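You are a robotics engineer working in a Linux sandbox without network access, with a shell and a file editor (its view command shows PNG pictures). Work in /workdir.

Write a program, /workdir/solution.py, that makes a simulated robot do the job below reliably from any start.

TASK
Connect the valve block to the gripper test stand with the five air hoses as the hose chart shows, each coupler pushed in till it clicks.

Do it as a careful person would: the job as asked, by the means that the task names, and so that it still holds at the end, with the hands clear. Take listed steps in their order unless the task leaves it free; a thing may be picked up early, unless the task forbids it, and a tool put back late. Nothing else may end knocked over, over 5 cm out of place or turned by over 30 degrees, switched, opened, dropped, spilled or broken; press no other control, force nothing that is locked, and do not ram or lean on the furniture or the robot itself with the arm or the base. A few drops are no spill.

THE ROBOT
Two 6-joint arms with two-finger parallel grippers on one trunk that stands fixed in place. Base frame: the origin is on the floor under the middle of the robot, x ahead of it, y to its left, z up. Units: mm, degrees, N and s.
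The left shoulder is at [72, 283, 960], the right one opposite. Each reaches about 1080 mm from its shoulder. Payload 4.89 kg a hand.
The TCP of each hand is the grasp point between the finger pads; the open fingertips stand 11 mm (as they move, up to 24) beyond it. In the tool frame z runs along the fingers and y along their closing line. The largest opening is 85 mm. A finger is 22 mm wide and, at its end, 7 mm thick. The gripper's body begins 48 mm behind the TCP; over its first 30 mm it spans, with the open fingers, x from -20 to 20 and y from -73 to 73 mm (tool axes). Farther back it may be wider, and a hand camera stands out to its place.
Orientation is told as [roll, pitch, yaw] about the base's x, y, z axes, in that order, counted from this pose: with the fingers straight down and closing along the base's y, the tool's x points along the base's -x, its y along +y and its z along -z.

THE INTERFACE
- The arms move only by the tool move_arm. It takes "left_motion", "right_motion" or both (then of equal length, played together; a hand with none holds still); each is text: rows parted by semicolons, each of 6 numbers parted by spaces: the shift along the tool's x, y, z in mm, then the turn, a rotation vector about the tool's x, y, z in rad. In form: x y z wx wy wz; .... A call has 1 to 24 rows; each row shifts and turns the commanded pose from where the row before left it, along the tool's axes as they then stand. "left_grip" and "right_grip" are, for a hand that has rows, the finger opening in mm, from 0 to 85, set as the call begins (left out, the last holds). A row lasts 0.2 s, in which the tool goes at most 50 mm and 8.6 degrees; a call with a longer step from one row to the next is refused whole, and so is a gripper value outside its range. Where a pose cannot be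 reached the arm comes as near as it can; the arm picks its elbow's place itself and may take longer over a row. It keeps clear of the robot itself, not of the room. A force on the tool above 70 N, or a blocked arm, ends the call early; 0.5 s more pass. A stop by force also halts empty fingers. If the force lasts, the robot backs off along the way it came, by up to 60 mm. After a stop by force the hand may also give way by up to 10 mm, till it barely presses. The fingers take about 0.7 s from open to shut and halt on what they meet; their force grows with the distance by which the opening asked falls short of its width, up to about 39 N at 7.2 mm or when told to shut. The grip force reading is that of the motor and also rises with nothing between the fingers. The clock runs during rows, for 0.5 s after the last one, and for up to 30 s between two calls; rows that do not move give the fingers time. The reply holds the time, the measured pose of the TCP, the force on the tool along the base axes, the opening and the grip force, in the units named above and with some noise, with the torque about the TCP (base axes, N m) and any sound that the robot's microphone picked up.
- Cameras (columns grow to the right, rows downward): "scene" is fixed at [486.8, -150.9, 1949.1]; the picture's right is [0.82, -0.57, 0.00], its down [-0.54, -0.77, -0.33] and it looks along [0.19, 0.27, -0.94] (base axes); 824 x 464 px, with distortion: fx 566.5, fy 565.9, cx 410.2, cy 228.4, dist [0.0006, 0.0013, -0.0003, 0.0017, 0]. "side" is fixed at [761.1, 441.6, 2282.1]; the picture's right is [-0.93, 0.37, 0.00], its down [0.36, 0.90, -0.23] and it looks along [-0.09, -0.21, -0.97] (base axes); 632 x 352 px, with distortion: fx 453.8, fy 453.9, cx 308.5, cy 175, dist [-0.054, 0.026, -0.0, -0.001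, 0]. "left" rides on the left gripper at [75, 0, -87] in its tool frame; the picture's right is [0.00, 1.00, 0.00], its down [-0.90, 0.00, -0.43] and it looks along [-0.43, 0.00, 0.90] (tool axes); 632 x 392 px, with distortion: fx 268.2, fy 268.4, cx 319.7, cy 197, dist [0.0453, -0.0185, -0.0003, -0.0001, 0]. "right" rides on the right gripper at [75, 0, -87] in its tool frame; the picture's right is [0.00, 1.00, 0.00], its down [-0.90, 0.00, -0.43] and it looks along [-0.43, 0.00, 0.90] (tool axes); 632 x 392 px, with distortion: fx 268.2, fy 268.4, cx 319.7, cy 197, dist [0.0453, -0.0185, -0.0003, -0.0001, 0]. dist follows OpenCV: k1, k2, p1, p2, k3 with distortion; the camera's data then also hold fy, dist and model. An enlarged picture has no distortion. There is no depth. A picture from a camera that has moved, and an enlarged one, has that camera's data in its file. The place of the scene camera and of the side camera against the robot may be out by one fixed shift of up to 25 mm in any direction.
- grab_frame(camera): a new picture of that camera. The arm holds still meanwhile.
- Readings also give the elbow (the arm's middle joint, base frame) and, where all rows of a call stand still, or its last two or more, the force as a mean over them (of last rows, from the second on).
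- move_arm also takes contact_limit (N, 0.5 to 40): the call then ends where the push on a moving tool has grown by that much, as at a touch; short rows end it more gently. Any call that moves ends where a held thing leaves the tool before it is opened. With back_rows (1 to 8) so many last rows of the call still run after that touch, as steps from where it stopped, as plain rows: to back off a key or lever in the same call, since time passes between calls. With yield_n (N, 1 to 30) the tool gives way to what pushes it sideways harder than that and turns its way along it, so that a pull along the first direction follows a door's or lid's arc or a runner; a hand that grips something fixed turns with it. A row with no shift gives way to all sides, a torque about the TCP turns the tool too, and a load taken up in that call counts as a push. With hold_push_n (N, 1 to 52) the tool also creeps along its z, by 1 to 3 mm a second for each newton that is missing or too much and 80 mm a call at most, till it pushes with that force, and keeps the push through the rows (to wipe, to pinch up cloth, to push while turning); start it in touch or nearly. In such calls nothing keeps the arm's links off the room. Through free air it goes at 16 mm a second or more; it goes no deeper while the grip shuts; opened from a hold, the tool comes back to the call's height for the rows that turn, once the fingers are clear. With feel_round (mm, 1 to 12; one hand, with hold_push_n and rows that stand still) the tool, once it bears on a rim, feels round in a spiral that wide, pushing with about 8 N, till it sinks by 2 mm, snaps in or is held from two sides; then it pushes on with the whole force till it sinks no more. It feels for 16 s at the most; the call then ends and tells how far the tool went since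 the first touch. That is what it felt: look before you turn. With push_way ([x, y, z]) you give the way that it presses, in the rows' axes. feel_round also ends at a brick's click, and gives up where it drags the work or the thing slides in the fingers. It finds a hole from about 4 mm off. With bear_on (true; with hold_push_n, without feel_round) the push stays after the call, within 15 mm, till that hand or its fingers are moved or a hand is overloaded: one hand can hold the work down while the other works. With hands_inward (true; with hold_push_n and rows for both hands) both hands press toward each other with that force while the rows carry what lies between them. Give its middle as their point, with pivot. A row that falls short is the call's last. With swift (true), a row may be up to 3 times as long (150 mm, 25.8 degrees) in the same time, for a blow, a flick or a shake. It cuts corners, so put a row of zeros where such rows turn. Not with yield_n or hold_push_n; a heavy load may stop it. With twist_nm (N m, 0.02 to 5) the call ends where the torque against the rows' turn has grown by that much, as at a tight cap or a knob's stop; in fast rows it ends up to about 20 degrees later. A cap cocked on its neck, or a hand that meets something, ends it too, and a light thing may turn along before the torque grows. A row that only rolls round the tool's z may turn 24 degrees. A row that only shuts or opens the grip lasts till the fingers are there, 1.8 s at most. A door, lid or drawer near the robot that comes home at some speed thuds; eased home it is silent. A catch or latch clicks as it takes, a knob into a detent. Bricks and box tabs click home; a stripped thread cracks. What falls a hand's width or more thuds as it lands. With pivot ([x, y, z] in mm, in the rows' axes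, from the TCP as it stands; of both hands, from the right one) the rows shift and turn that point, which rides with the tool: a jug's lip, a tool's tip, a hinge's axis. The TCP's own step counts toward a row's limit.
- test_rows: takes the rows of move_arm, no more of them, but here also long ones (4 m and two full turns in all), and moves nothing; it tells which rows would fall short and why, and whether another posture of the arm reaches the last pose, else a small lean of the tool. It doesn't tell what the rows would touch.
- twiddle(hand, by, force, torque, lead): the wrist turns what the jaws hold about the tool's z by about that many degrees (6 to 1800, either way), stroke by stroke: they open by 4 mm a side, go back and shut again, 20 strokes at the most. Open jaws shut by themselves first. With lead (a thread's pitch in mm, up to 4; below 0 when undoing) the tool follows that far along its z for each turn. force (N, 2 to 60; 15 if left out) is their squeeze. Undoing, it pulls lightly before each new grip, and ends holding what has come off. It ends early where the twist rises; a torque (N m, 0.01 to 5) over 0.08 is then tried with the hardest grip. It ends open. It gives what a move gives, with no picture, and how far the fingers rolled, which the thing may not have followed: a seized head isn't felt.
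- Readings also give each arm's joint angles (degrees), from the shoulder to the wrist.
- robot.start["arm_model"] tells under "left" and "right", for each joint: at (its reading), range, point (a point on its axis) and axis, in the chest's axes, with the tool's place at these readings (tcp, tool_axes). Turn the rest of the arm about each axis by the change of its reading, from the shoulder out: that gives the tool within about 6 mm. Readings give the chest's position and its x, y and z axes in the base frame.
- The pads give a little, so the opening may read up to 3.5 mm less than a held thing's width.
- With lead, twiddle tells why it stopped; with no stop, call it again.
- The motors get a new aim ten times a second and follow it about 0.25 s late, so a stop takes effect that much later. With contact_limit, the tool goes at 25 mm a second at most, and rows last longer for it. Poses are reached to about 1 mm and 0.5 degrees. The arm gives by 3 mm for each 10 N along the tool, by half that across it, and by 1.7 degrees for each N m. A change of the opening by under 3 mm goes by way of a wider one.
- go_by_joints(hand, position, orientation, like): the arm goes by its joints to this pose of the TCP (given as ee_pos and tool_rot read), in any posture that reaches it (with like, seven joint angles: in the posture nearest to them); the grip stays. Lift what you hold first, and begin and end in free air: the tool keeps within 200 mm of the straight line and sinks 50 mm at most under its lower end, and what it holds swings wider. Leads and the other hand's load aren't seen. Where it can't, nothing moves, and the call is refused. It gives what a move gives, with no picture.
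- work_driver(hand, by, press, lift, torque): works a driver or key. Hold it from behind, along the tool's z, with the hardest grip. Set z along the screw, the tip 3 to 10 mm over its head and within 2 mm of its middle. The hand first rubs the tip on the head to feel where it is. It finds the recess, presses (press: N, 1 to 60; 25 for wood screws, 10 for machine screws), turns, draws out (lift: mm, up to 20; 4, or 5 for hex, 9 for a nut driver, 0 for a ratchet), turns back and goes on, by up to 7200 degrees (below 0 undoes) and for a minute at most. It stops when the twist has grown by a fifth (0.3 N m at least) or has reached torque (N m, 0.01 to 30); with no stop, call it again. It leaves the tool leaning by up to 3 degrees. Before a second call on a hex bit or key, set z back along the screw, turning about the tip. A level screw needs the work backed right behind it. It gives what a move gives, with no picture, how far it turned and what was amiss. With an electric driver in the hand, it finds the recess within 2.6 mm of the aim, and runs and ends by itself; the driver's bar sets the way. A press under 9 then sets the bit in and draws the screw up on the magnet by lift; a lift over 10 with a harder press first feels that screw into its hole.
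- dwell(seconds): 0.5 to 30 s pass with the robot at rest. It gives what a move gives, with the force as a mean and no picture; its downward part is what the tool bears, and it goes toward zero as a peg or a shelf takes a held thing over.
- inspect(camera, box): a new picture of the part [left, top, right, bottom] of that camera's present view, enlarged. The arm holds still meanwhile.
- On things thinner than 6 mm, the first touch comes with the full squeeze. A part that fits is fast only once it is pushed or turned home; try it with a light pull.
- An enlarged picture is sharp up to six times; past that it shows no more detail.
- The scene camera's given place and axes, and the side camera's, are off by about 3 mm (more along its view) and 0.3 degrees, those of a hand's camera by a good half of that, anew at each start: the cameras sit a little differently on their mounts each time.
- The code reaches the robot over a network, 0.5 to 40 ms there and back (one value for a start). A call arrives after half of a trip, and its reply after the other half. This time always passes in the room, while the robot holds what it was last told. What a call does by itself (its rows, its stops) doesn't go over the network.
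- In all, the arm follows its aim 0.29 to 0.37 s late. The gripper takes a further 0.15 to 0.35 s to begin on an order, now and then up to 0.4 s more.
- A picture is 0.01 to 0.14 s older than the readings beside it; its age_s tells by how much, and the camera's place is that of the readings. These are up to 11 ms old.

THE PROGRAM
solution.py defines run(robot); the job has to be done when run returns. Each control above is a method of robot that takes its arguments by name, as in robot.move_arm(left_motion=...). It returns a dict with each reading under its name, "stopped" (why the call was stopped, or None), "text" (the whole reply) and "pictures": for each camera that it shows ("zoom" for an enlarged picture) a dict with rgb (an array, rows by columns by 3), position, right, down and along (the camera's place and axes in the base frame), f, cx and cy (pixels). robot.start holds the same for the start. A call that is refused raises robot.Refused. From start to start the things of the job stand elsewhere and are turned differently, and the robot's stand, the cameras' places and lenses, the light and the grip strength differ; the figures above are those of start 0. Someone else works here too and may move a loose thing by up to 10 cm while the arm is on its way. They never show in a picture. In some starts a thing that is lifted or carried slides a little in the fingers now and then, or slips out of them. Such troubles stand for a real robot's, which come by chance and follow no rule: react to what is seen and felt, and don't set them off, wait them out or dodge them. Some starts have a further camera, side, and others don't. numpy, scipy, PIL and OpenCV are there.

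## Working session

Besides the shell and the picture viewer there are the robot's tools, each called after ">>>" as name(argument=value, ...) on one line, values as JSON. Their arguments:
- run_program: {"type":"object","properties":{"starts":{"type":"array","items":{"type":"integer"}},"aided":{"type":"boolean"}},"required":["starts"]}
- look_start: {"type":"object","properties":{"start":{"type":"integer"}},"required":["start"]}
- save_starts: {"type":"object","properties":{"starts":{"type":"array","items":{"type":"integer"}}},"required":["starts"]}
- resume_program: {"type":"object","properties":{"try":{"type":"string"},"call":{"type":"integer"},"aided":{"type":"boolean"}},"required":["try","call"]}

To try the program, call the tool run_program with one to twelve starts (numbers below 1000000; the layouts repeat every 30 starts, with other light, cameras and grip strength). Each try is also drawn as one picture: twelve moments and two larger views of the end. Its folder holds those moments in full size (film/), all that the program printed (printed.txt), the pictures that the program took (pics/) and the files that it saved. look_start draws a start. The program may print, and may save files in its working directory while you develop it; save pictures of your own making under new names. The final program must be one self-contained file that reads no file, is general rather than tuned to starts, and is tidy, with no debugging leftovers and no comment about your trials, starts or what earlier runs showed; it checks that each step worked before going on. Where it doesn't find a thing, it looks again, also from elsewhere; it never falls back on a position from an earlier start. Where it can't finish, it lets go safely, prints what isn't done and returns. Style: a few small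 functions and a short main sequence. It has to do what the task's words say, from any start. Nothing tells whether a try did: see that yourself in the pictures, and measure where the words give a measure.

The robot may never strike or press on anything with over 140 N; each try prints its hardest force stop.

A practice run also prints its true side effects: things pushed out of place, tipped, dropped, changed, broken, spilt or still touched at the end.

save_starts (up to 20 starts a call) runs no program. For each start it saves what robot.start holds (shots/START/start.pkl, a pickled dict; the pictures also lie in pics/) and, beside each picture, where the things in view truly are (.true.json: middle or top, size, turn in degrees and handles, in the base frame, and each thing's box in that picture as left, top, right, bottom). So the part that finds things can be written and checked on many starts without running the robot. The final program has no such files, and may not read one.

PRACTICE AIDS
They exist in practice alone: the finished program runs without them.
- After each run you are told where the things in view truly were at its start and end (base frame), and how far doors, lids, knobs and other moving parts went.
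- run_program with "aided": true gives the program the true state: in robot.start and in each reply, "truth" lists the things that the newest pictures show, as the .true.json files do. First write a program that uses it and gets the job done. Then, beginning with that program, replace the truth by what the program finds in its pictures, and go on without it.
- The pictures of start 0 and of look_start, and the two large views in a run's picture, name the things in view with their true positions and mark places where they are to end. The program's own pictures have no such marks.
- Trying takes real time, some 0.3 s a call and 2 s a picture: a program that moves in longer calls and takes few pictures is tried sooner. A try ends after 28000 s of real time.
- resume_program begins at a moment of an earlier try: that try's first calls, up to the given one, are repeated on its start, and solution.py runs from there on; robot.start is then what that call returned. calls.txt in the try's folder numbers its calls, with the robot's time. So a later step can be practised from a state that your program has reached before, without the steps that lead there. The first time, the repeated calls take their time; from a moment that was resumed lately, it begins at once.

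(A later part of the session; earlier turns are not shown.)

View /workdir/v/x.png

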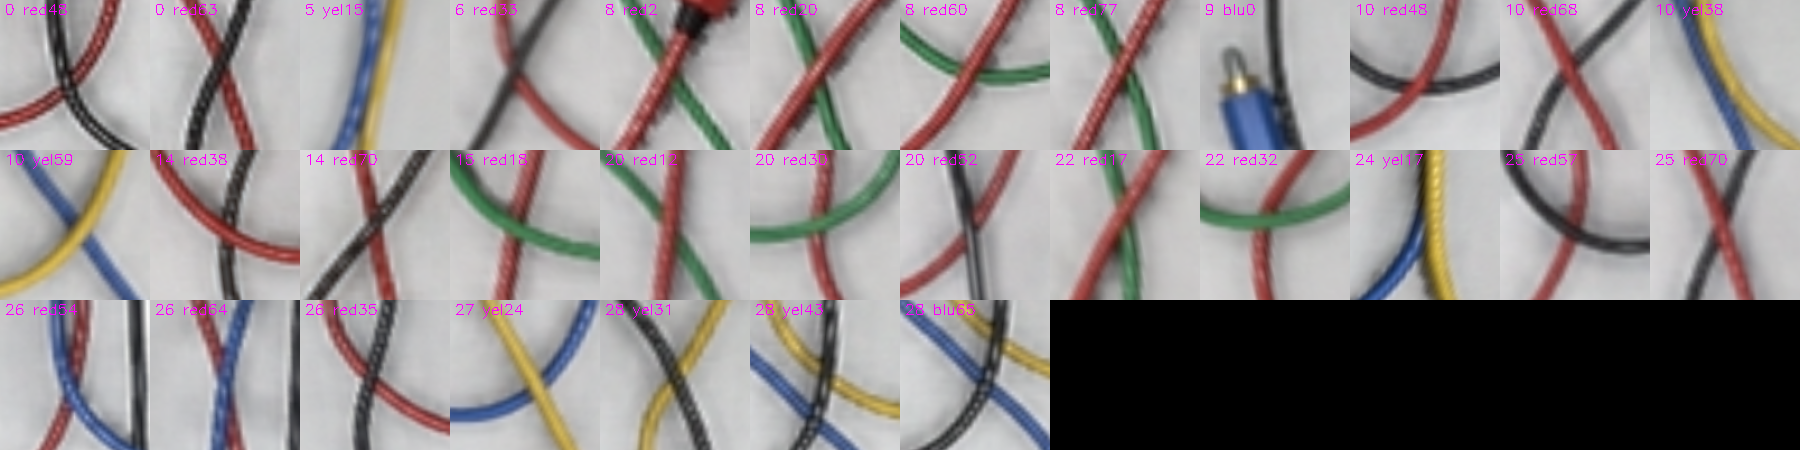

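```bash
cd /workdir; ls; ls src dev; wc -l src/*.py; cat mk.sh build.sh
```

```text
build.sh
dev
mk.sh
pics
runs
shots
solution.py
src
start0
v
dev:
all_sim.sh
base0.py
cross.py
faces.pk
geo.py
lay.py
log.py
m_cal.py
m_small.py
m_survey.py
mont.py
ov.py
pk.py
rechoose.py
replay.py
sm.py
sol.py
src_v1
st_push.py
st_raised.py
st_second.py
t_cal.py
t_chart.py
t_chart0.py
t_close.py
t_col.py
t_dbg.py
t_map.py
t_ortho.py
t_plan.py
t_reach.py
t_rig.py
t_room.py
t_seat.py
t_sim.py
t_x.py
t_y.py
truth.py

src:
10_head.py
15_arm.py
20_rig.py
30_table.py
35_chart.py
50_plan.py
60_work.py
80_main.py
  168 src/10_head.py
  137 src/15_arm.py
   92 src/20_rig.py
  167 src/30_table.py
   86 src/35_chart.py
  362 src/50_plan.py
  312 src/60_work.py
   16 src/80_main.py
 1340 total
#!/bin/bash
# development build: sources + logging + a main
cd /workdir; cat src/[0-8]*.py > dev/sol.py; cat src/[0-8]*.py dev/log.py "$@" > solution.py
#!/bin/bash
cd /workdir; cat src/[0-9]*.py > ${1:-solution.py}
```

```bash
cd /workdir; cat src/10_head.py src/15_arm.py src/20_rig.py
```

```text
"""Connects the valve block to the gripper test stand with five air hoses.

Lengths are in mm, angles in degrees, places in the robot's base frame.  All
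looking is done with the hand cameras.
"""
import collections
import contextlib
import copy
import itertools
from dataclasses import dataclass, replace

import cv2
import numpy as np
from PIL import Image, ImageDraw, ImageFont
from scipy import ndimage, optimize
from scipy.spatial.transform import Rotation

AHEAD, LEFT, UP = np.eye(3)
# The hoses' colours, as shares of the brightness of a white surface next to them.
SHADES = {"red": (0.82, 0.3, 0.29), "yellow": (1.0, 0.86, 0.33), "green": (0.33, 0.65, 0.43),
          "blue": (0.31, 0.47, 0.77), "black": (0.29, 0.29, 0.29)}
COLOURS = tuple(SHADES)
VALVE, STAND = 0, 1
BLOCK_NAMES = {VALVE: "valve block", STAND: "test stand"}
LABELS = {VALVE: ("1", "2", "3", "4", "5"), STAND: ("OPEN", "SHUT", "LIFT", "VAC", "BLOW")}

PORT_PITCH, PORT_HEIGHT = 40.0, 50.0
# A coupler along its axis, counted from the middle of its hexagonal body.
PIN_TIP, COLLAR_FRONT, BODY_HALF, RELIEF_END = 26.0, 16.0, 12.0, -20.0
AXIS_HEIGHT, HOSE_RADIUS, HOSE_LENGTH = 6.0, 2.0, 440.0


class Trouble(Exception):
    """A step did not work out."""


def unit(v):
    return v / np.linalg.norm(v, axis=-1, keepdims=True)


def heading(yaw):
    angle = np.radians(yaw)
    return np.stack([np.cos(angle), np.sin(angle), 0 * angle], -1)


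def bearing(v):
    return np.degrees(np.arctan2(v[..., 1], v[..., 0]))


def wrap(angle):
    return (angle + 180.0) % 360.0 - 180.0


def frame(yaw=0.0, pitch=0.0, roll=0.0):
    """Axes of a thing that heads along yaw, is rolled about that way and has its nose up by pitch."""
    angles = np.stack(np.broadcast_arrays(yaw, roll, np.negative(pitch)), -1)
    return Rotation.from_euler("ZXY", angles, degrees=True).as_matrix()


def tool(yaw=0.0, pitch=0.0, roll=0.0):
    """Tool axes: fingers down, their tips swung by pitch toward the heading."""
    return frame(yaw, pitch, roll) * [-1.0, 1.0, -1.0]


def pose_at(place, offset=(0, 0, 0), yaw=0.0, pitch=0.0, roll=0.0):
    """The pose (x, y, z, yaw, pitch, roll) that brings the tool's point offset to place."""
    return np.r_[place - tool(yaw, pitch, roll) @ offset, yaw, pitch, roll]


def shifted(pose, by):
    return pose + np.r_[by, 0, 0, 0]


def track(poses, pace=45.0, turn=8.0):
    """The way through poses in even steps of at most pace and turn."""
    steps = [poses[0]]
    for a, b in zip(poses, poses[1:]):
        count = max(np.linalg.norm((b - a)[:3]) / pace, np.abs(b - a)[3:].sum() / turn)
        steps.extend(np.linspace(a, b, int(count) + 2)[1:])
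    return np.array(steps)


@dataclass
class Box:
    """An upright box: bounds low and high in a frame at origin that is turned by yaw."""
    origin: np.ndarray
    yaw: float
    low: tuple
    high: tuple

    def corners(self):
        return self.origin + np.array(list(itertools.product(*zip(self.low, self.high)))) @ frame(self.yaw).T

    def distance(self, points):
        local = (points - self.origin) @ frame(self.yaw)
        out = np.maximum(np.array(self.low) - local, local - np.array(self.high))
        return np.linalg.norm(np.maximum(out, 0), axis=-1) + np.minimum(out.max(-1), 0)


class View:
    """A white-balanced picture with the geometry of its camera."""

    def __init__(self, picture):
        rgb = picture["rgb"].astype(np.float32)
        grey = rgb.mean(2)
        bright = rgb[(grey >= np.median(grey)) & (rgb.max(2) < 254)]
        cast = np.median(bright / (bright.mean(1, keepdims=True) + 1), axis=0) if len(bright) else np.ones(3)
        self.rgb = (rgb / cast).astype(np.float32)
        self.position = np.array(picture["position"], float)
        self.axes = np.array([picture["right"], picture["down"], picture["along"]], float)
        self.focal = np.array([picture["f"], picture.get("fy", picture["f"])])
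        self.centre = np.array([picture["cx"], picture["cy"]])
        self.dist = np.array(picture.get("dist", np.zeros(5)), float)
        self.hidden = np.zeros(grey.shape, np.uint8)

    def remounted(self, error):
        """This view with the camera shifted and turned by error, both in its own axes."""
        view = copy.copy(self)
        view.position = self.position + error[:3] @ self.axes
        view.axes = Rotation.from_rotvec(error[3:], degrees=True).as_matrix() @ self.axes
        return view

    def project(self, points):
        local = (np.asarray(points, float) - self.position) @ self.axes.T
        x, y = (local[..., i] / np.maximum(local[..., 2], 1.0) for i in (0, 1))
        k1, k2, p1, p2, k3 = self.dist
        r2 = np.minimum(x * x + y * y, 3.0)
        gain = 1 + r2 * (k1 + r2 * (k2 + r2 * k3))
        u = x * gain + 2 * p1 * x * y + p2 * (r2 + 2 * x * x)
        v = y * gain + 2 * p2 * x * y + p1 * (r2 + 2 * y * y)
        return np.stack([u, v], -1) * self.focal + self.centre

    def rays(self, pixels):
        flat = (np.asarray(pixels, float).reshape(-1, 1, 2) - self.centre) / self.focal
        flat = cv2.undistortPoints(flat, np.eye(3), self.dist).reshape(-1, 2)
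        return unit(np.c_[flat, np.ones(len(flat))] @ self.axes)

    def hide(self, corners, margin=2):
        """Marks the pixels that a convex thing covers."""
        hull = cv2.convexHull(np.clip(self.project(corners), -5000, 5000).round().astype(np.int32))
        cv2.fillConvexPoly(self.hidden, hull, 1)
        cv2.polylines(self.hidden, [hull], True, 1, 2 * margin)

    def sample(self, points, image=None, outside=0):
        """The picture's (or image's) values at a two-dimensional array of places."""
        uv = self.project(points).astype(np.float32)
        return cv2.remap(self.rgb if image is None else image, uv[..., 0], uv[..., 1],
                         cv2.INTER_LINEAR, borderValue=outside)

    def sees(self, points):
        return self.sample(points, 255 * self.hidden, 255) == 0


def grid(origin, row_way, rows, column_way, columns):
    """Places origin + row * row_way + column * column_way."""
    return origin + np.multiply.outer(rows, row_way)[:, None] + np.multiply.outer(columns, column_way)[None]


def peaks(score, size, floor):
    """Row and column of the local maxima above floor, the highest first."""
    found = np.argwhere((score == ndimage.maximum_filter(score, size)) & (score > floor))
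    return found[np.argsort(-score[tuple(found.T)])]


def brassiness(rgb):
    return np.minimum(0.85 * rgb[..., 0], rgb[..., 1]) - rgb[..., 2]


# ---------------------------------------------------------------- the arms

FINGERTIP, PAD_HALF = 24.0, 11.0
CAMERA, CAMERA_WAY = np.array([75.0, 0, -87]), np.array([-0.43, 0, 0.9])
WRIST_BACK, WRIST_LINK, WRIST_SIDE, UPPER_ARM, FOREARM = 242.0, 100.0, 134.0, 425.0, 392.0
# Balls (x, y, z, radius) in tool axes that cover the nearly shut gripper, its camera and the flange.
HAND = np.array([(x, side * y, z, r) for side in (-1, 1) for y, z, r, half in
                 [(16, 20, 4, 7), (20, 12, 7, 4), (20, 0, 7, 4), (22, -14, 10, 8), (34, -30, 12, 8),
                  (45, -46, 12, 8), (54, -62, 12, 8), (40, -80, 16, 6)] for x in (-half, half)]
                + [(0, 0, z, 42) for z in (-115, -150, -195, -WRIST_BACK)] + [(75, 0, -92, 28), (-40, 0, -115, 25)])


class Arm:
    """One arm: its moves, its readings and the room that it takes up."""

    def __init__(self, robot, name):
        self.robot, self.name, self.side = robot, name, 1 if name == "left" else -1
        self.base = np.add(robot.start["chest position"], robot.start["arm_model"][name]["point"][0])
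        self.home = np.r_[self.base + (290, -100, 320), 0, 0, 0]
        self.pose, self.mount, self.heard = self.home, np.zeros(6), set()
        self.read(robot.start)
        self.aim = self.pose

    def read(self, reply):
        turn = Rotation.from_euler("xyz", reply[f"{self.name}_tool_rot"], degrees=True)
        yaw, roll, dip = turn.as_euler("ZXY", degrees=True)
        self.pose = np.r_[reply[f"{self.name}_ee_pos"], self.pose[3] + wrap(yaw - self.pose[3]), -dip, roll]
        self.width, self.force = reply[f"{self.name}_gripper_width"], np.array(reply[f"{self.name}_ft_force"])
        self.heard |= {sound for sound in ("snap", "pop") if sound in reply["text"].partition("heard:")[2]}

    def place_of(self, offset):
        return self.pose[:3] + np.asarray(offset) @ tool(*self.pose[3:]).T

    def call(self, control, **arguments):
        try:
            return getattr(self.robot, control)(**arguments)
        except self.robot.Refused as reason:
            raise Trouble(f"the robot refused: {reason}") from reason

    def play(self, rows, grip=None, **options):
        """One call; tells whether it was cut short."""
        if grip is not None:
            options[f"{self.name}_grip"] = grip
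        options[f"{self.name}_motion"] = ";".join(" ".join(f"{v:.5f}" for v in row) for row in rows)
        reply = self.call("move_arm", **options)
        self.read(reply)
        cut_short = bool(reply["stopped"]) or "now the measured one" in reply["text"]
        if cut_short:
            self.aim = self.pose
        return cut_short

    def move(self, *poses, pace=45.0, rest=1, **options):
        """Moves through poses; tells whether it was stopped on the way.

        The next move starts from the measured place but from the turn that was asked for,
        because correcting the wrist's small errors only makes new ones.
        """
        steps = track([self.aim, *poses], pace)
        axes = tool(*steps[:, 3:].T)
        shifts = np.einsum("nij,ni->nj", axes[:-1], np.diff(steps[:, :3], axis=0))
        turns = Rotation.from_matrix(axes[:-1].transpose(0, 2, 1) @ axes[1:]).as_rotvec()
        rows = np.r_[np.c_[shifts, turns], np.zeros((rest, 6))]
        if any(self.play(part, **options) for part in np.array_split(rows, (len(rows) + 23) // 24)):
            return True
        turned_as_asked = np.abs(self.pose - steps[-1])[3:].max() < 1
        self.aim = np.r_[self.pose[:3], (steps[-1] if turned_as_asked else self.pose)[3:]]
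        return False

    def go(self, *poses, **options):
        """A move through free air that has to arrive."""
        if self.move(*poses, **options) or np.linalg.norm((self.pose - poses[-1])[:3]) > 25:
            raise Trouble(f"the {self.name} hand did not arrive")

    def bring(self, offset, place, tolerance):
        """Shifts the hand through free air till its point offset is at place."""
        for _ in range(4):
            miss = place - self.place_of(offset)
            if np.abs(miss).max() > tolerance:
                self.go(shifted(self.aim, miss), pace=20)

    def grip(self, opening):
        self.play(np.zeros((1, 6)), grip=opening)

    def look(self, box=None):
        """A picture from this hand, or an enlarged part of it, with the fingers marked as hidden."""
        if box is None:
            view = View(self.call("grab_frame", camera=self.name)["pictures"][self.name])
        else:
            view = View(self.call("inspect", camera=self.name, box=list(box))["pictures"]["zoom"])
        view = view.remounted(self.mount)
        gap, tip = self.width / 2 - 2, np.interp(self.width, (0, 40, 85), (25, 23, 12))
        pad, links = [(12, gap + 12, tip), (12, gap + 20, tip - 38)], [(18, gap + 28, tip - 36), (22, 76, -52)]
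        for side, part in itertools.product((-1, 1), (pad, links)):
            view.hide(self.place_of([(x, side * y, z) for half, outer, z in part
                                     for x in (-half, half) for y in (gap, outer)]))
        return view

    def clearance(self, poses, boxes):
        """For each pose the least gap between the arm and the boxes, or the limits of its reach."""
        axes = tool(*poses[:, 3:].T)
        wrist = poses[:, :3] - WRIST_BACK * axes[..., 2]
        out = wrist - self.base
        swing = bearing(out) + self.side * np.degrees(np.arcsin(WRIST_SIDE / np.hypot(*out[:, :2].T).clip(140)))
        outward = self.side * heading(swing + 90)
        inner = wrist - WRIST_LINK * self.side * unit(np.cross(axes[..., 2], outward))
        outer = inner + WRIST_SIDE * outward
        span = np.linalg.norm(outer - self.base, axis=1, keepdims=True)
        line = (outer - self.base) / span
        along = (span ** 2 + UPPER_ARM ** 2 - FOREARM ** 2) / (2 * span)
        rise = np.sqrt(np.maximum(UPPER_ARM ** 2 - along ** 2, 0))
        elbow = self.base + along * line + rise * self.side * np.cross(line, outward)
        links = [(inner + wrist) / 2, inner, (inner + outer) / 2, outer + 22 * outward,
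                 *np.linspace(outer, elbow, 8)]
        balls = np.concatenate([poses[:, None, :3] + HAND[:, :3] @ axes.transpose(0, 2, 1), np.stack(links, 1)], 1)
        radii = np.r_[HAND[:, 3], [44] * len(links)]
        spare = np.minimum(UPPER_ARM + FOREARM - 10 - span[:, 0], 2 * (172 - np.abs(poses[:, 3] - swing)))
        return np.min([(box.distance(balls) - radii).min(1) for box in boxes] + [spare.clip(-5)], axis=0)

    def least_gap(self, poses, boxes):
        return self.clearance(track(poses, pace=15), boxes).min()

    def nearest(self, pose, boxes):
        """The pose, drawn back toward the robot as far as it takes to be free and well within reach."""
        poses = np.array([shifted(pose, back * np.array([-1, 0, -0.3])) for back in range(0, 150, 5)])
        return poses[np.minimum(self.clearance(poses, boxes), 10).argmax()]

    def travel(self, goal, boxes, **options):
        """Goes to goal by the first free way through the air: straight, or drawn back on the way."""
        back = [np.r_[self.home[0] + 100, pose[1], self.home[2] - 70, pose[3:]] for pose in (self.aim, goal)]
        ways = [[goal], [back[0], goal], [back[1], goal], [*back, goal], [self.home, goal]]
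        enough = min(self.clearance(np.array([self.aim, goal]), boxes).min() - 2, 15)
        gaps = [min(self.least_gap([self.aim, *way], boxes), enough) for way in ways]
        if max(gaps) < min(enough, 0) - 3:
            raise Trouble(f"the {self.name} hand has no free way")
        self.go(*ways[np.argmax(gaps)], **options)


# ---------------------------------------------------------------- the two blocks

MOUNT_PLAY = np.array([10.0, 10.0, 13.0, 0.8, 0.8, 0.8])


@dataclass
class Block:
    """A row of five ports: the middle one's place, and the heading into the ports."""
    middle: np.ndarray
    yaw: float

    @property
    def left(self):
        return heading(self.yaw + 90)

    def port(self, index):
        """Ports count from 0 at the left."""
        return self.middle + np.multiply.outer((2 - np.asarray(index)) * PORT_PITCH, self.left)

    def boxes(self):
        """The body, what is mounted on top of it, and its feet."""
        return [Box(self.middle, self.yaw, (0, -104, -PORT_HEIGHT), (78, 104, 34)),
                Box(self.middle, self.yaw, (6, -95, 34), (75, 95, 64)),
                Box(self.middle, self.yaw, (18, -130, -PORT_HEIGHT), (52, 130, 8 - PORT_HEIGHT))]


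def fit_block(block, sightings):
    """The block whose ports best match sightings: (view, port index, pixel)."""
    def misses(q):
        trial = Block(q[:3], q[3])
        return np.concatenate([view.project(trial.port(i)) - pixel for view, i, pixel in sightings])

    fit = optimize.least_squares(misses, [*block.middle, block.yaw], loss="soft_l1", f_scale=0.5)
    return Block(fit.x[:3], fit.x[3])


def fit_mount(blocks, sightings):
    """A hand camera's mounting error and the blocks, fitted together to each block's sightings."""
    def unpack(q):
        return q[:6], [Block(part[:3], part[3]) for part in q[6:].reshape(-1, 4)]

    def misses(q):
        error, trial = unpack(q)
        return np.concatenate([error / MOUNT_PLAY] + [view.remounted(error).project(block.port(i)) - pixel
                                                      for block, seen in zip(trial, sightings)
                                                      for view, i, pixel in seen])

    start = np.r_[np.zeros(6), np.ravel([[*block.middle, block.yaw] for block in blocks])]
    return unpack(optimize.least_squares(misses, start, loss="soft_l1", f_scale=0.5).x)


def find_rows(view, size):
    """Level rows of five evenly spaced brass spots of about that size in pixels."""
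    brass = np.maximum(brassiness(view.rgb), 0) / np.median(view.rgb)
    blob = cv2.GaussianBlur(brass, (0, 0), size / 2) - cv2.GaussianBlur(brass, (0, 0), size)
    spots = peaks(blob, 2 * size - 1, 0.008)[:60, ::-1].astype(float)
    rays = view.rays(spots)
    below = -rays[:, 2] > 0.1
    spots, level = spots[below], rays[below] / -rays[below, 2:]
    for a, b in itertools.permutations(level, 2):
        yaw, drop = bearing(a - b) - 90, 4 * PORT_PITCH / np.linalg.norm(a - b)
        if abs(yaw) < 25 and 80 < drop < 400:
            block = Block(view.position + drop * (a + b) / 2, yaw)
            gaps = np.linalg.norm(view.project(block.port(range(5)))[:, None] - spots, axis=2)
            if gaps.min(1).max() < size / 2:
                yield fit_block(block, [(view, i, spots[j]) for i, j in enumerate(gaps.argmin(1))])


def find_blocks(view):
    """The valve block and the stand: two rows of brass rings side by side, or None."""
    rows = [row for size in (6, 9, 13) for row in find_rows(view, size) if len(sight_rings(view, row)) > 3]
    pairs = [(a, b) for a, b in itertools.permutations(rows, 2)
             if abs(a.middle[2] - b.middle[2]) < 15 and 200 < a.middle[1] - b.middle[1] < 400]
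    return min(pairs, key=lambda pair: abs(pair[0].middle[2] - pair[1].middle[2]), default=None)


def sight_rings(view, block, step=0.25, reach=8.0):
    """Sightings of the block's free ports, each found by matching a ring on the face."""
    span = np.arange(-12, 12.01, step)
    ring = cv2.GaussianBlur((abs(np.hypot(*np.meshgrid(span, span)) - 5.9) < 2.8).astype(np.float32), (0, 0), 2)
    wide, sightings = np.arange(-12 - reach, 12.01 + reach, step), []
    for i in range(5):
        places = grid(block.port(i), UP, wide, block.left, wide)
        match = cv2.matchTemplate(brassiness(view.sample(places)), ring, cv2.TM_CCOEFF_NORMED)
        top = np.maximum(match - match.max() + 0.03, 0)
        up, left = np.array(ndimage.center_of_mass(top)) * step - reach
        place = block.port(i) + up * UP + left * block.left
        if match.max() > 0.6 and view.sees(grid(place, UP, span[::8], block.left, span[::8])).all():
            sightings.append((view, i, view.project(place)))
    return sightings
```

```bash
cd /workdir; cat src/30_table.py src/35_chart.py
```

```text
# ---------------------------------------------------------------- the table and what lies on it

LAMP_BOX, LAMP_HANDLE, WALL_GAP, HEADROOM = (200.0, 268.0), (60.0, 315.0), 90.0, 560.0
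DISC = cv2.getStructuringElement(cv2.MORPH_ELLIPSE, (23, 23))


@dataclass
class Bench:
    """The table's height, the limits of its free top, and the fixed things round it."""
    height: float
    front: float
    back: float
    right: float
    left: float
    boxes: list

    def margin(self, places):
        """How far places lie inside the limits."""
        x, y = places[..., 0], places[..., 1]
        return np.minimum(np.minimum(x - self.front, self.back - x), np.minimum(y - self.right, self.left - y))


def first_drop(profile, least=0.18):
    """The index at which a profile of log brightness first drops sharply, else its length."""
    drop = profile[:-8] - profile[8:]
    found = np.flatnonzero((drop > least) & (drop == ndimage.maximum_filter(drop, 7)))
    return found[0] + 4 if len(found) else len(profile)


def find_bench(view, valve, stand):
    """Follows the bright table top outward from the blocks, to its edges and to the lamp box."""
    foot = (valve.middle + stand.middle) / 2 - PORT_HEIGHT * UP
    places = grid(foot, -AHEAD, np.arange(450.0), LEFT, np.arange(-600.0, 601))
    plain = cv2.morphologyEx(view.sample(places)[..., 2], cv2.MORPH_CLOSE, np.ones((19, 19)))
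    light = np.log(cv2.GaussianBlur(plain, (0, 0), 1.5) + 5)
    across = np.median(light[20:220], axis=0)
    left, right = first_drop(across[850:]) + 250, first_drop(across[350::-1]) + 250
    depth = first_drop(np.median(light[200:, 450:750], axis=1)) + 200
    boxes = [Box(foot, 0, (-depth, -right - LAMP_BOX[0], 0), (150, -right, LAMP_BOX[1])),
             Box(foot, 0, (-depth, -right - LAMP_BOX[0], 0), (150, -right - LAMP_HANDLE[0], LAMP_HANDLE[1])),
             Box(foot, 0, (-1000, left + WALL_GAP, 0), (1000, 2000, 2000)),
             Box(foot, 0, (135, -2000, 0), (1000, 2000, 2000)),
             Box(foot, 0, (-70, -2000, HEADROOM), (1000, -115, 2000))]
    return Bench(foot[2], foot[0] - depth, foot[0] + 120, foot[1] - right, foot[1] + left, boxes)


def relative_shades(rgb, seen):
    """The colours as shares of those of the bare table round about; white where nothing is seen."""
    dimmest = cv2.GaussianBlur(rgb.min(2), (0, 0), 1) * seen
    bare = seen & (dimmest > 0.85 * cv2.morphologyEx(dimmest, cv2.MORPH_CLOSE, DISC))
    weight = bare.astype(np.float32)
    table = cv2.GaussianBlur(rgb * weight[..., None], (0, 0), 6) + 1e-4 * np.median(rgb[seen], axis=0)
    shades = rgb * (cv2.GaussianBlur(weight, (0, 0), 6) + 1e-4)[..., None] / table
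    return np.where(seen[..., None], np.minimum(shades, 1.15), 1).astype(np.float32)


def name_colours(shades):
    """For each shade the index of the hose colour that it is most like."""
    def tint(rgb):
        return rgb - rgb.mean(-1, keepdims=True)

    match = tint(shades) @ unit(tint(np.array(list(SHADES.values()))[:-1])).T
    return np.where(match.max(-1) > 0.02 + 0.11 * shades.mean(-1), match.argmax(-1), COLOURS.index("black"))


class Map:
    """What lies at a height over the table, between the corners low and high, from above at a pixel a mm."""

    def __init__(self, views, bench, low, high, height=AXIS_HEIGHT):
        self.origin = np.array([low[0], low[1], bench.height + height])
        self.places = grid(self.origin, AHEAD, np.arange(high[0] - low[0]), LEFT, np.arange(high[1] - low[1]))
        self.shades = np.ones(self.places.shape, np.float32)
        self.seen = np.zeros(self.places.shape[:2], bool)
        for view in views:
            seen = view.sees(self.places) & (bench.margin(self.places) > 6)
            if seen.any():
                fresh = seen & ~self.seen
                self.shades[fresh] = relative_shades(view.sample(self.places), seen)[fresh]
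                self.seen |= seen
        smooth = cv2.GaussianBlur(self.shades, (0, 0), 0.7)
        names = name_colours(smooth)
        palest = np.where(names == COLOURS.index("black"), 0.72, 0.82)
        cover = np.clip((palest - smooth.min(2)) / 0.25, 0, 1).astype(np.float32)
        self.layers = {colour: cover * (names == i) for i, colour in enumerate(COLOURS)}

    def at(self, image, places):
        """The image's values at a two-dimensional array of places."""
        index = (places - self.origin).astype(np.float32)
        return cv2.remap(image, index[..., 1], index[..., 0], cv2.INTER_LINEAR, borderMode=cv2.BORDER_REPLICATE)

    def patch(self, image, place, yaw, along, across):
        """The image round place, its rows running along the heading yaw."""
        return self.at(image, grid(place, heading(yaw), along, heading(yaw + 90), across))

    def fit_coupler(self, colour, place, yaws, reach, front=32):
        """The likeness, middle and heading of the coupler that, up to front, best matches within reach of place."""
        along, across = np.arange(-32.0 - reach, front + 1 + reach), np.arange(-11.0 - reach, 12 + reach)
        model, fits = coupler_picture(colour)[:33 + front], []
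        for yaw in yaws:
            match = cv2.matchTemplate(self.patch(self.shades, place, yaw, along, across), model, cv2.TM_CCOEFF_NORMED)
            ahead, aside = np.array(np.unravel_index(match.argmax(), match.shape)) - reach
            fits.append((match.max(), place + ahead * heading(yaw) + aside * heading(yaw + 90), yaw))
        return max(fits, key=lambda fit: fit[0])

    def couplers(self, colour):
        """Middle and heading of the couplers of a colour, the surest first."""
        bulk, fits = cv2.GaussianBlur(self.layers[colour], (0, 0), 4), []
        for row, column in peaks(bulk, 15, 0.55)[:8]:
            _, place, yaw = self.fit_coupler(colour, self.places[row, column], range(-180, 180, 10), 9)
            fits.append(self.fit_coupler(colour, place, yaw + np.arange(-8, 9), 2))
        found, solid = [], self.layers[colour] * (1 - self.shades.min(2))
        for likeness, place, yaw in sorted(fits, key=lambda fit: -fit[0]):
            body = self.patch(solid, place, yaw, np.arange(-9.0, 10), np.arange(-4.0, 5))
            if likeness > 0.6 and body.mean() > 0.45 and all(np.linalg.norm(place - p) > 12 for p, _ in found):
                found.append((place, wrap(yaw)))
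        return found

    def fit_hose(self, colour, place, yaw, reach=10):
        """How well a straight piece of hose fits near place, and its middle and heading."""
        fits, dark = [], self.layers[colour] * (1 - self.shades.min(2))
        for turn in range(-24, 25, 3):
            strip = self.patch(dark, place, yaw + turn, np.arange(-14.0, 15), np.arange(-reach - 1.0, reach + 2))
            profile = np.convolve(strip.mean(0), np.ones(3) / 3, "valid")
            fits.append((profile.max(), place + (profile.argmax() - reach) * heading(yaw + turn + 90), yaw + turn))
        return max(fits, key=lambda fit: fit[0])

    def finger_room(self, colour, place, yaw, on_hose):
        """How far to both sides of a hose or a coupler's middle at place nothing else lies; zero if it is crossed."""
        along, across = np.mgrid[-20:23, -30:31]
        layers = {name: self.patch(layer, place, yaw, along[:, 0], across[0]) for name, layer in self.layers.items()}
        others = sum(layer * ((name != colour) | (np.abs(across) > 11)) for name, layer in layers.items()) > 0.7
        if not on_hose and others[(np.abs(along) < 10) & (np.abs(across) < 5)].sum() > 12:
            return 0.0
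        own_shape = np.abs(across) <= (3 if on_hose else np.where(np.abs(along) <= COLLAR_FRONT + 2, 8, 6))
        gaps = (np.abs(across) + 1.5 * np.maximum(np.abs(along) - PAD_HALF - 3, 0))[others & ~own_shape]
        return np.sort(gaps)[7] if len(gaps) > 7 else 30.0

    def room(self, ignored=None):
        """For each pixel the distance to the nearest thing, but for those of an ignored colour."""
        things = sum(layer for colour, layer in self.layers.items() if colour != ignored) > 0.7
        things = cv2.morphologyEx(things.astype(np.uint8), cv2.MORPH_OPEN, np.ones((2, 2)))
        return ndimage.distance_transform_edt(self.seen & (things == 0)).astype(np.float32)

    def trace(self, colour, place, yaw, step=5.0):
        """Places along the hose that leaves place at the heading yaw, as far as it can be followed."""
        layer, points, lost = cv2.GaussianBlur(self.layers[colour], (0, 0), 1.2), [place], 0
        turns = np.arange(-30.0, 31, 3)
        while lost < 6 and len(points) * step < HOSE_LENGTH:
            rays = points[-1] + np.multiply.outer(np.arange(2.0, 16, 2), heading(yaw + turns))
            support = self.at(layer, rays).mean(0) - 1e-3 * np.abs(turns)
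            lost = lost + 1 if support.max() < 0.1 else 0
            yaw += 0 if lost else turns[support.argmax()]
            points.append(points[-1] + step * heading(yaw))
        return np.array(points[:len(points) - lost])


def coupler_picture(colour):
    """How a coupler looks from above, its pin toward the last row."""
    picture = np.ones((65, 23, 3), np.float32)
    along, across = np.mgrid[-32:33, -11:12]
    for first, last, half, shade in [(-32, RELIEF_END, HOSE_RADIUS, SHADES[colour]), (RELIEF_END, 0, 3.5, 0.2),
                                     (0, PIN_TIP - 1, 2.5, 0.55), (0, COLLAR_FRONT, 5, (0.7, 0.6, 0.38)),
                                     (-BODY_HALF, BODY_HALF, 6.5, SHADES[colour])]:
        picture[(along >= first) & (along <= last) & (np.abs(across) <= half)] = shade
    return cv2.GaussianBlur(picture, (0, 0), 1.2)


# ---------------------------------------------------------------- reading the chart and the labels

CHART_BEHIND, CHART_LEAN = 105.0, 17.0


def glyphs(ink):
    """The lettering in a picture of ink, cut out and brought to a standard size and contrast."""
    marks = ink > 0.5 * np.percentile(ink, 98)
    left, top, width, height = cv2.boundingRect(marks.astype(np.uint8))
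    small = cv2.resize(ink[top:top + height + 1, left:left + width + 1], (48, 16), interpolation=cv2.INTER_AREA)
    small = cv2.GaussianBlur(small, (0, 0), 0.8)
    return unit((small - small.mean()).ravel() + 1e-6)


def lettered(text):
    page = Image.new("L", (320, 100))
    ImageDraw.Draw(page).text((10, 10), text, 255, ImageFont.load_default(64), stroke_width=2)
    return glyphs(np.asarray(page, np.float32))


def likeness_to(texts, patch):
    """How much the lettering in a patch of picture is like each of the texts."""
    grey = cv2.GaussianBlur(patch.mean(2), (0, 0), 0.8)
    return np.array([lettered(text) for text in texts]) @ glyphs(np.abs(grey - np.median(grey[[0, -1]])))


def best_order(likeness):
    """For each of five signs the index of the text that it bears, each text used once."""
    signs, texts = optimize.linear_sum_assignment(likeness, maximize=True)
    log('   signs', texts, '\n', np.array2string(np.asarray(likeness), precision=2))  #DBG
    if np.asarray(likeness)[signs, texts].mean() < 0.4:
        raise Trouble("the lettering cannot be read")
    return texts


def read_labels(views, block, texts):
    """For each port the index of the text above it."""
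    rows, half = [], min(19.5, 9.0 * len(texts[0]))
    for port in block.port(range(5)):
        places = grid(port, UP, np.arange(32.0, 13.5, -0.3), block.left, np.arange(half, -half, -0.3))
        best = sorted(views, key=lambda view: -view.sees(places).mean())[:2]
        rows.append(np.mean([likeness_to(texts, view.sample(places)) for view in best], axis=0))
    return best_order(rows)


def chart_plane(blocks):
    """Places a mm apart on a plane that leans back behind the blocks as a chart on an easel does."""
    foot = (blocks[VALVE].middle + blocks[STAND].middle) / 2 + CHART_BEHIND * AHEAD
    return grid(foot, frame(pitch=-CHART_LEAN)[:, 2], np.arange(330.0, 20, -1), LEFT, np.arange(300.0, -300, -1))


def find_bars(view, places):
    """Left, top, width and height of the chart's five colour bars in places, from the top down."""
    rgb = view.sample(places)
    paper = cv2.morphologyEx(rgb.min(2), cv2.MORPH_CLOSE, np.ones((27, 3)))
    ink = cv2.morphologyEx(np.uint8((rgb.min(2) < 0.7 * paper) & view.sees(places)), cv2.MORPH_CLOSE, np.ones((1, 7)))
    stats = cv2.connectedComponentsWithStats(ink, connectivity=4)[2][1:]
    bars = [(left, top, width, height) for left, top, width, height, area in stats
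            if 100 < width < 200 and 10 < height < 26 and area > 0.6 * width * height]
    for bar in bars:
        stack = [other for other in bars if abs(other[0] - bar[0]) < 12 and abs(other[2] - bar[2]) < 20]
        if len(stack) == 5:
            return sorted(stack, key=lambda other: other[1])
    raise Trouble("the hose chart was not found")


def read_chart(view, places):
    """For each hose colour the index of its valve's number and of its word on the stand."""
    numbers, words, shades = [], [], []
    for left, top, width, height in find_bars(view, places):
        middle, half = places[top + height // 2, left + width // 2], width / 2
        up, rows = unit(places[0, 0] - places[1, 0]), np.arange(12.5, -12.6, -0.3)
        number, word = (grid(middle, up, rows, -LEFT, np.arange(first, last, 0.3))
                        for first, last in ((-half - 50, -half - 8), (half + 6, half + 68)))
        if not (view.sees(number).all() and view.sees(word).all()):
            raise Trouble("the hose chart is partly hidden")
        numbers.append(likeness_to(LABELS[VALVE], view.sample(number)))
        words.append(likeness_to(LABELS[STAND], view.sample(word)))
        bar = view.sample(places[top + 4:top + height - 4, left + 8:left + 28])
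        shades.append(np.median(bar, axis=(0, 1)) / np.percentile(view.sample(number), 70, axis=(0, 1)))
    colours = [COLOURS[i] for i in name_colours(np.array(shades))]
    if len(set(colours)) < 5:
        raise Trouble("the chart's colours cannot be told apart")
    return dict(zip(colours, zip(best_order(numbers), best_order(words))))
```

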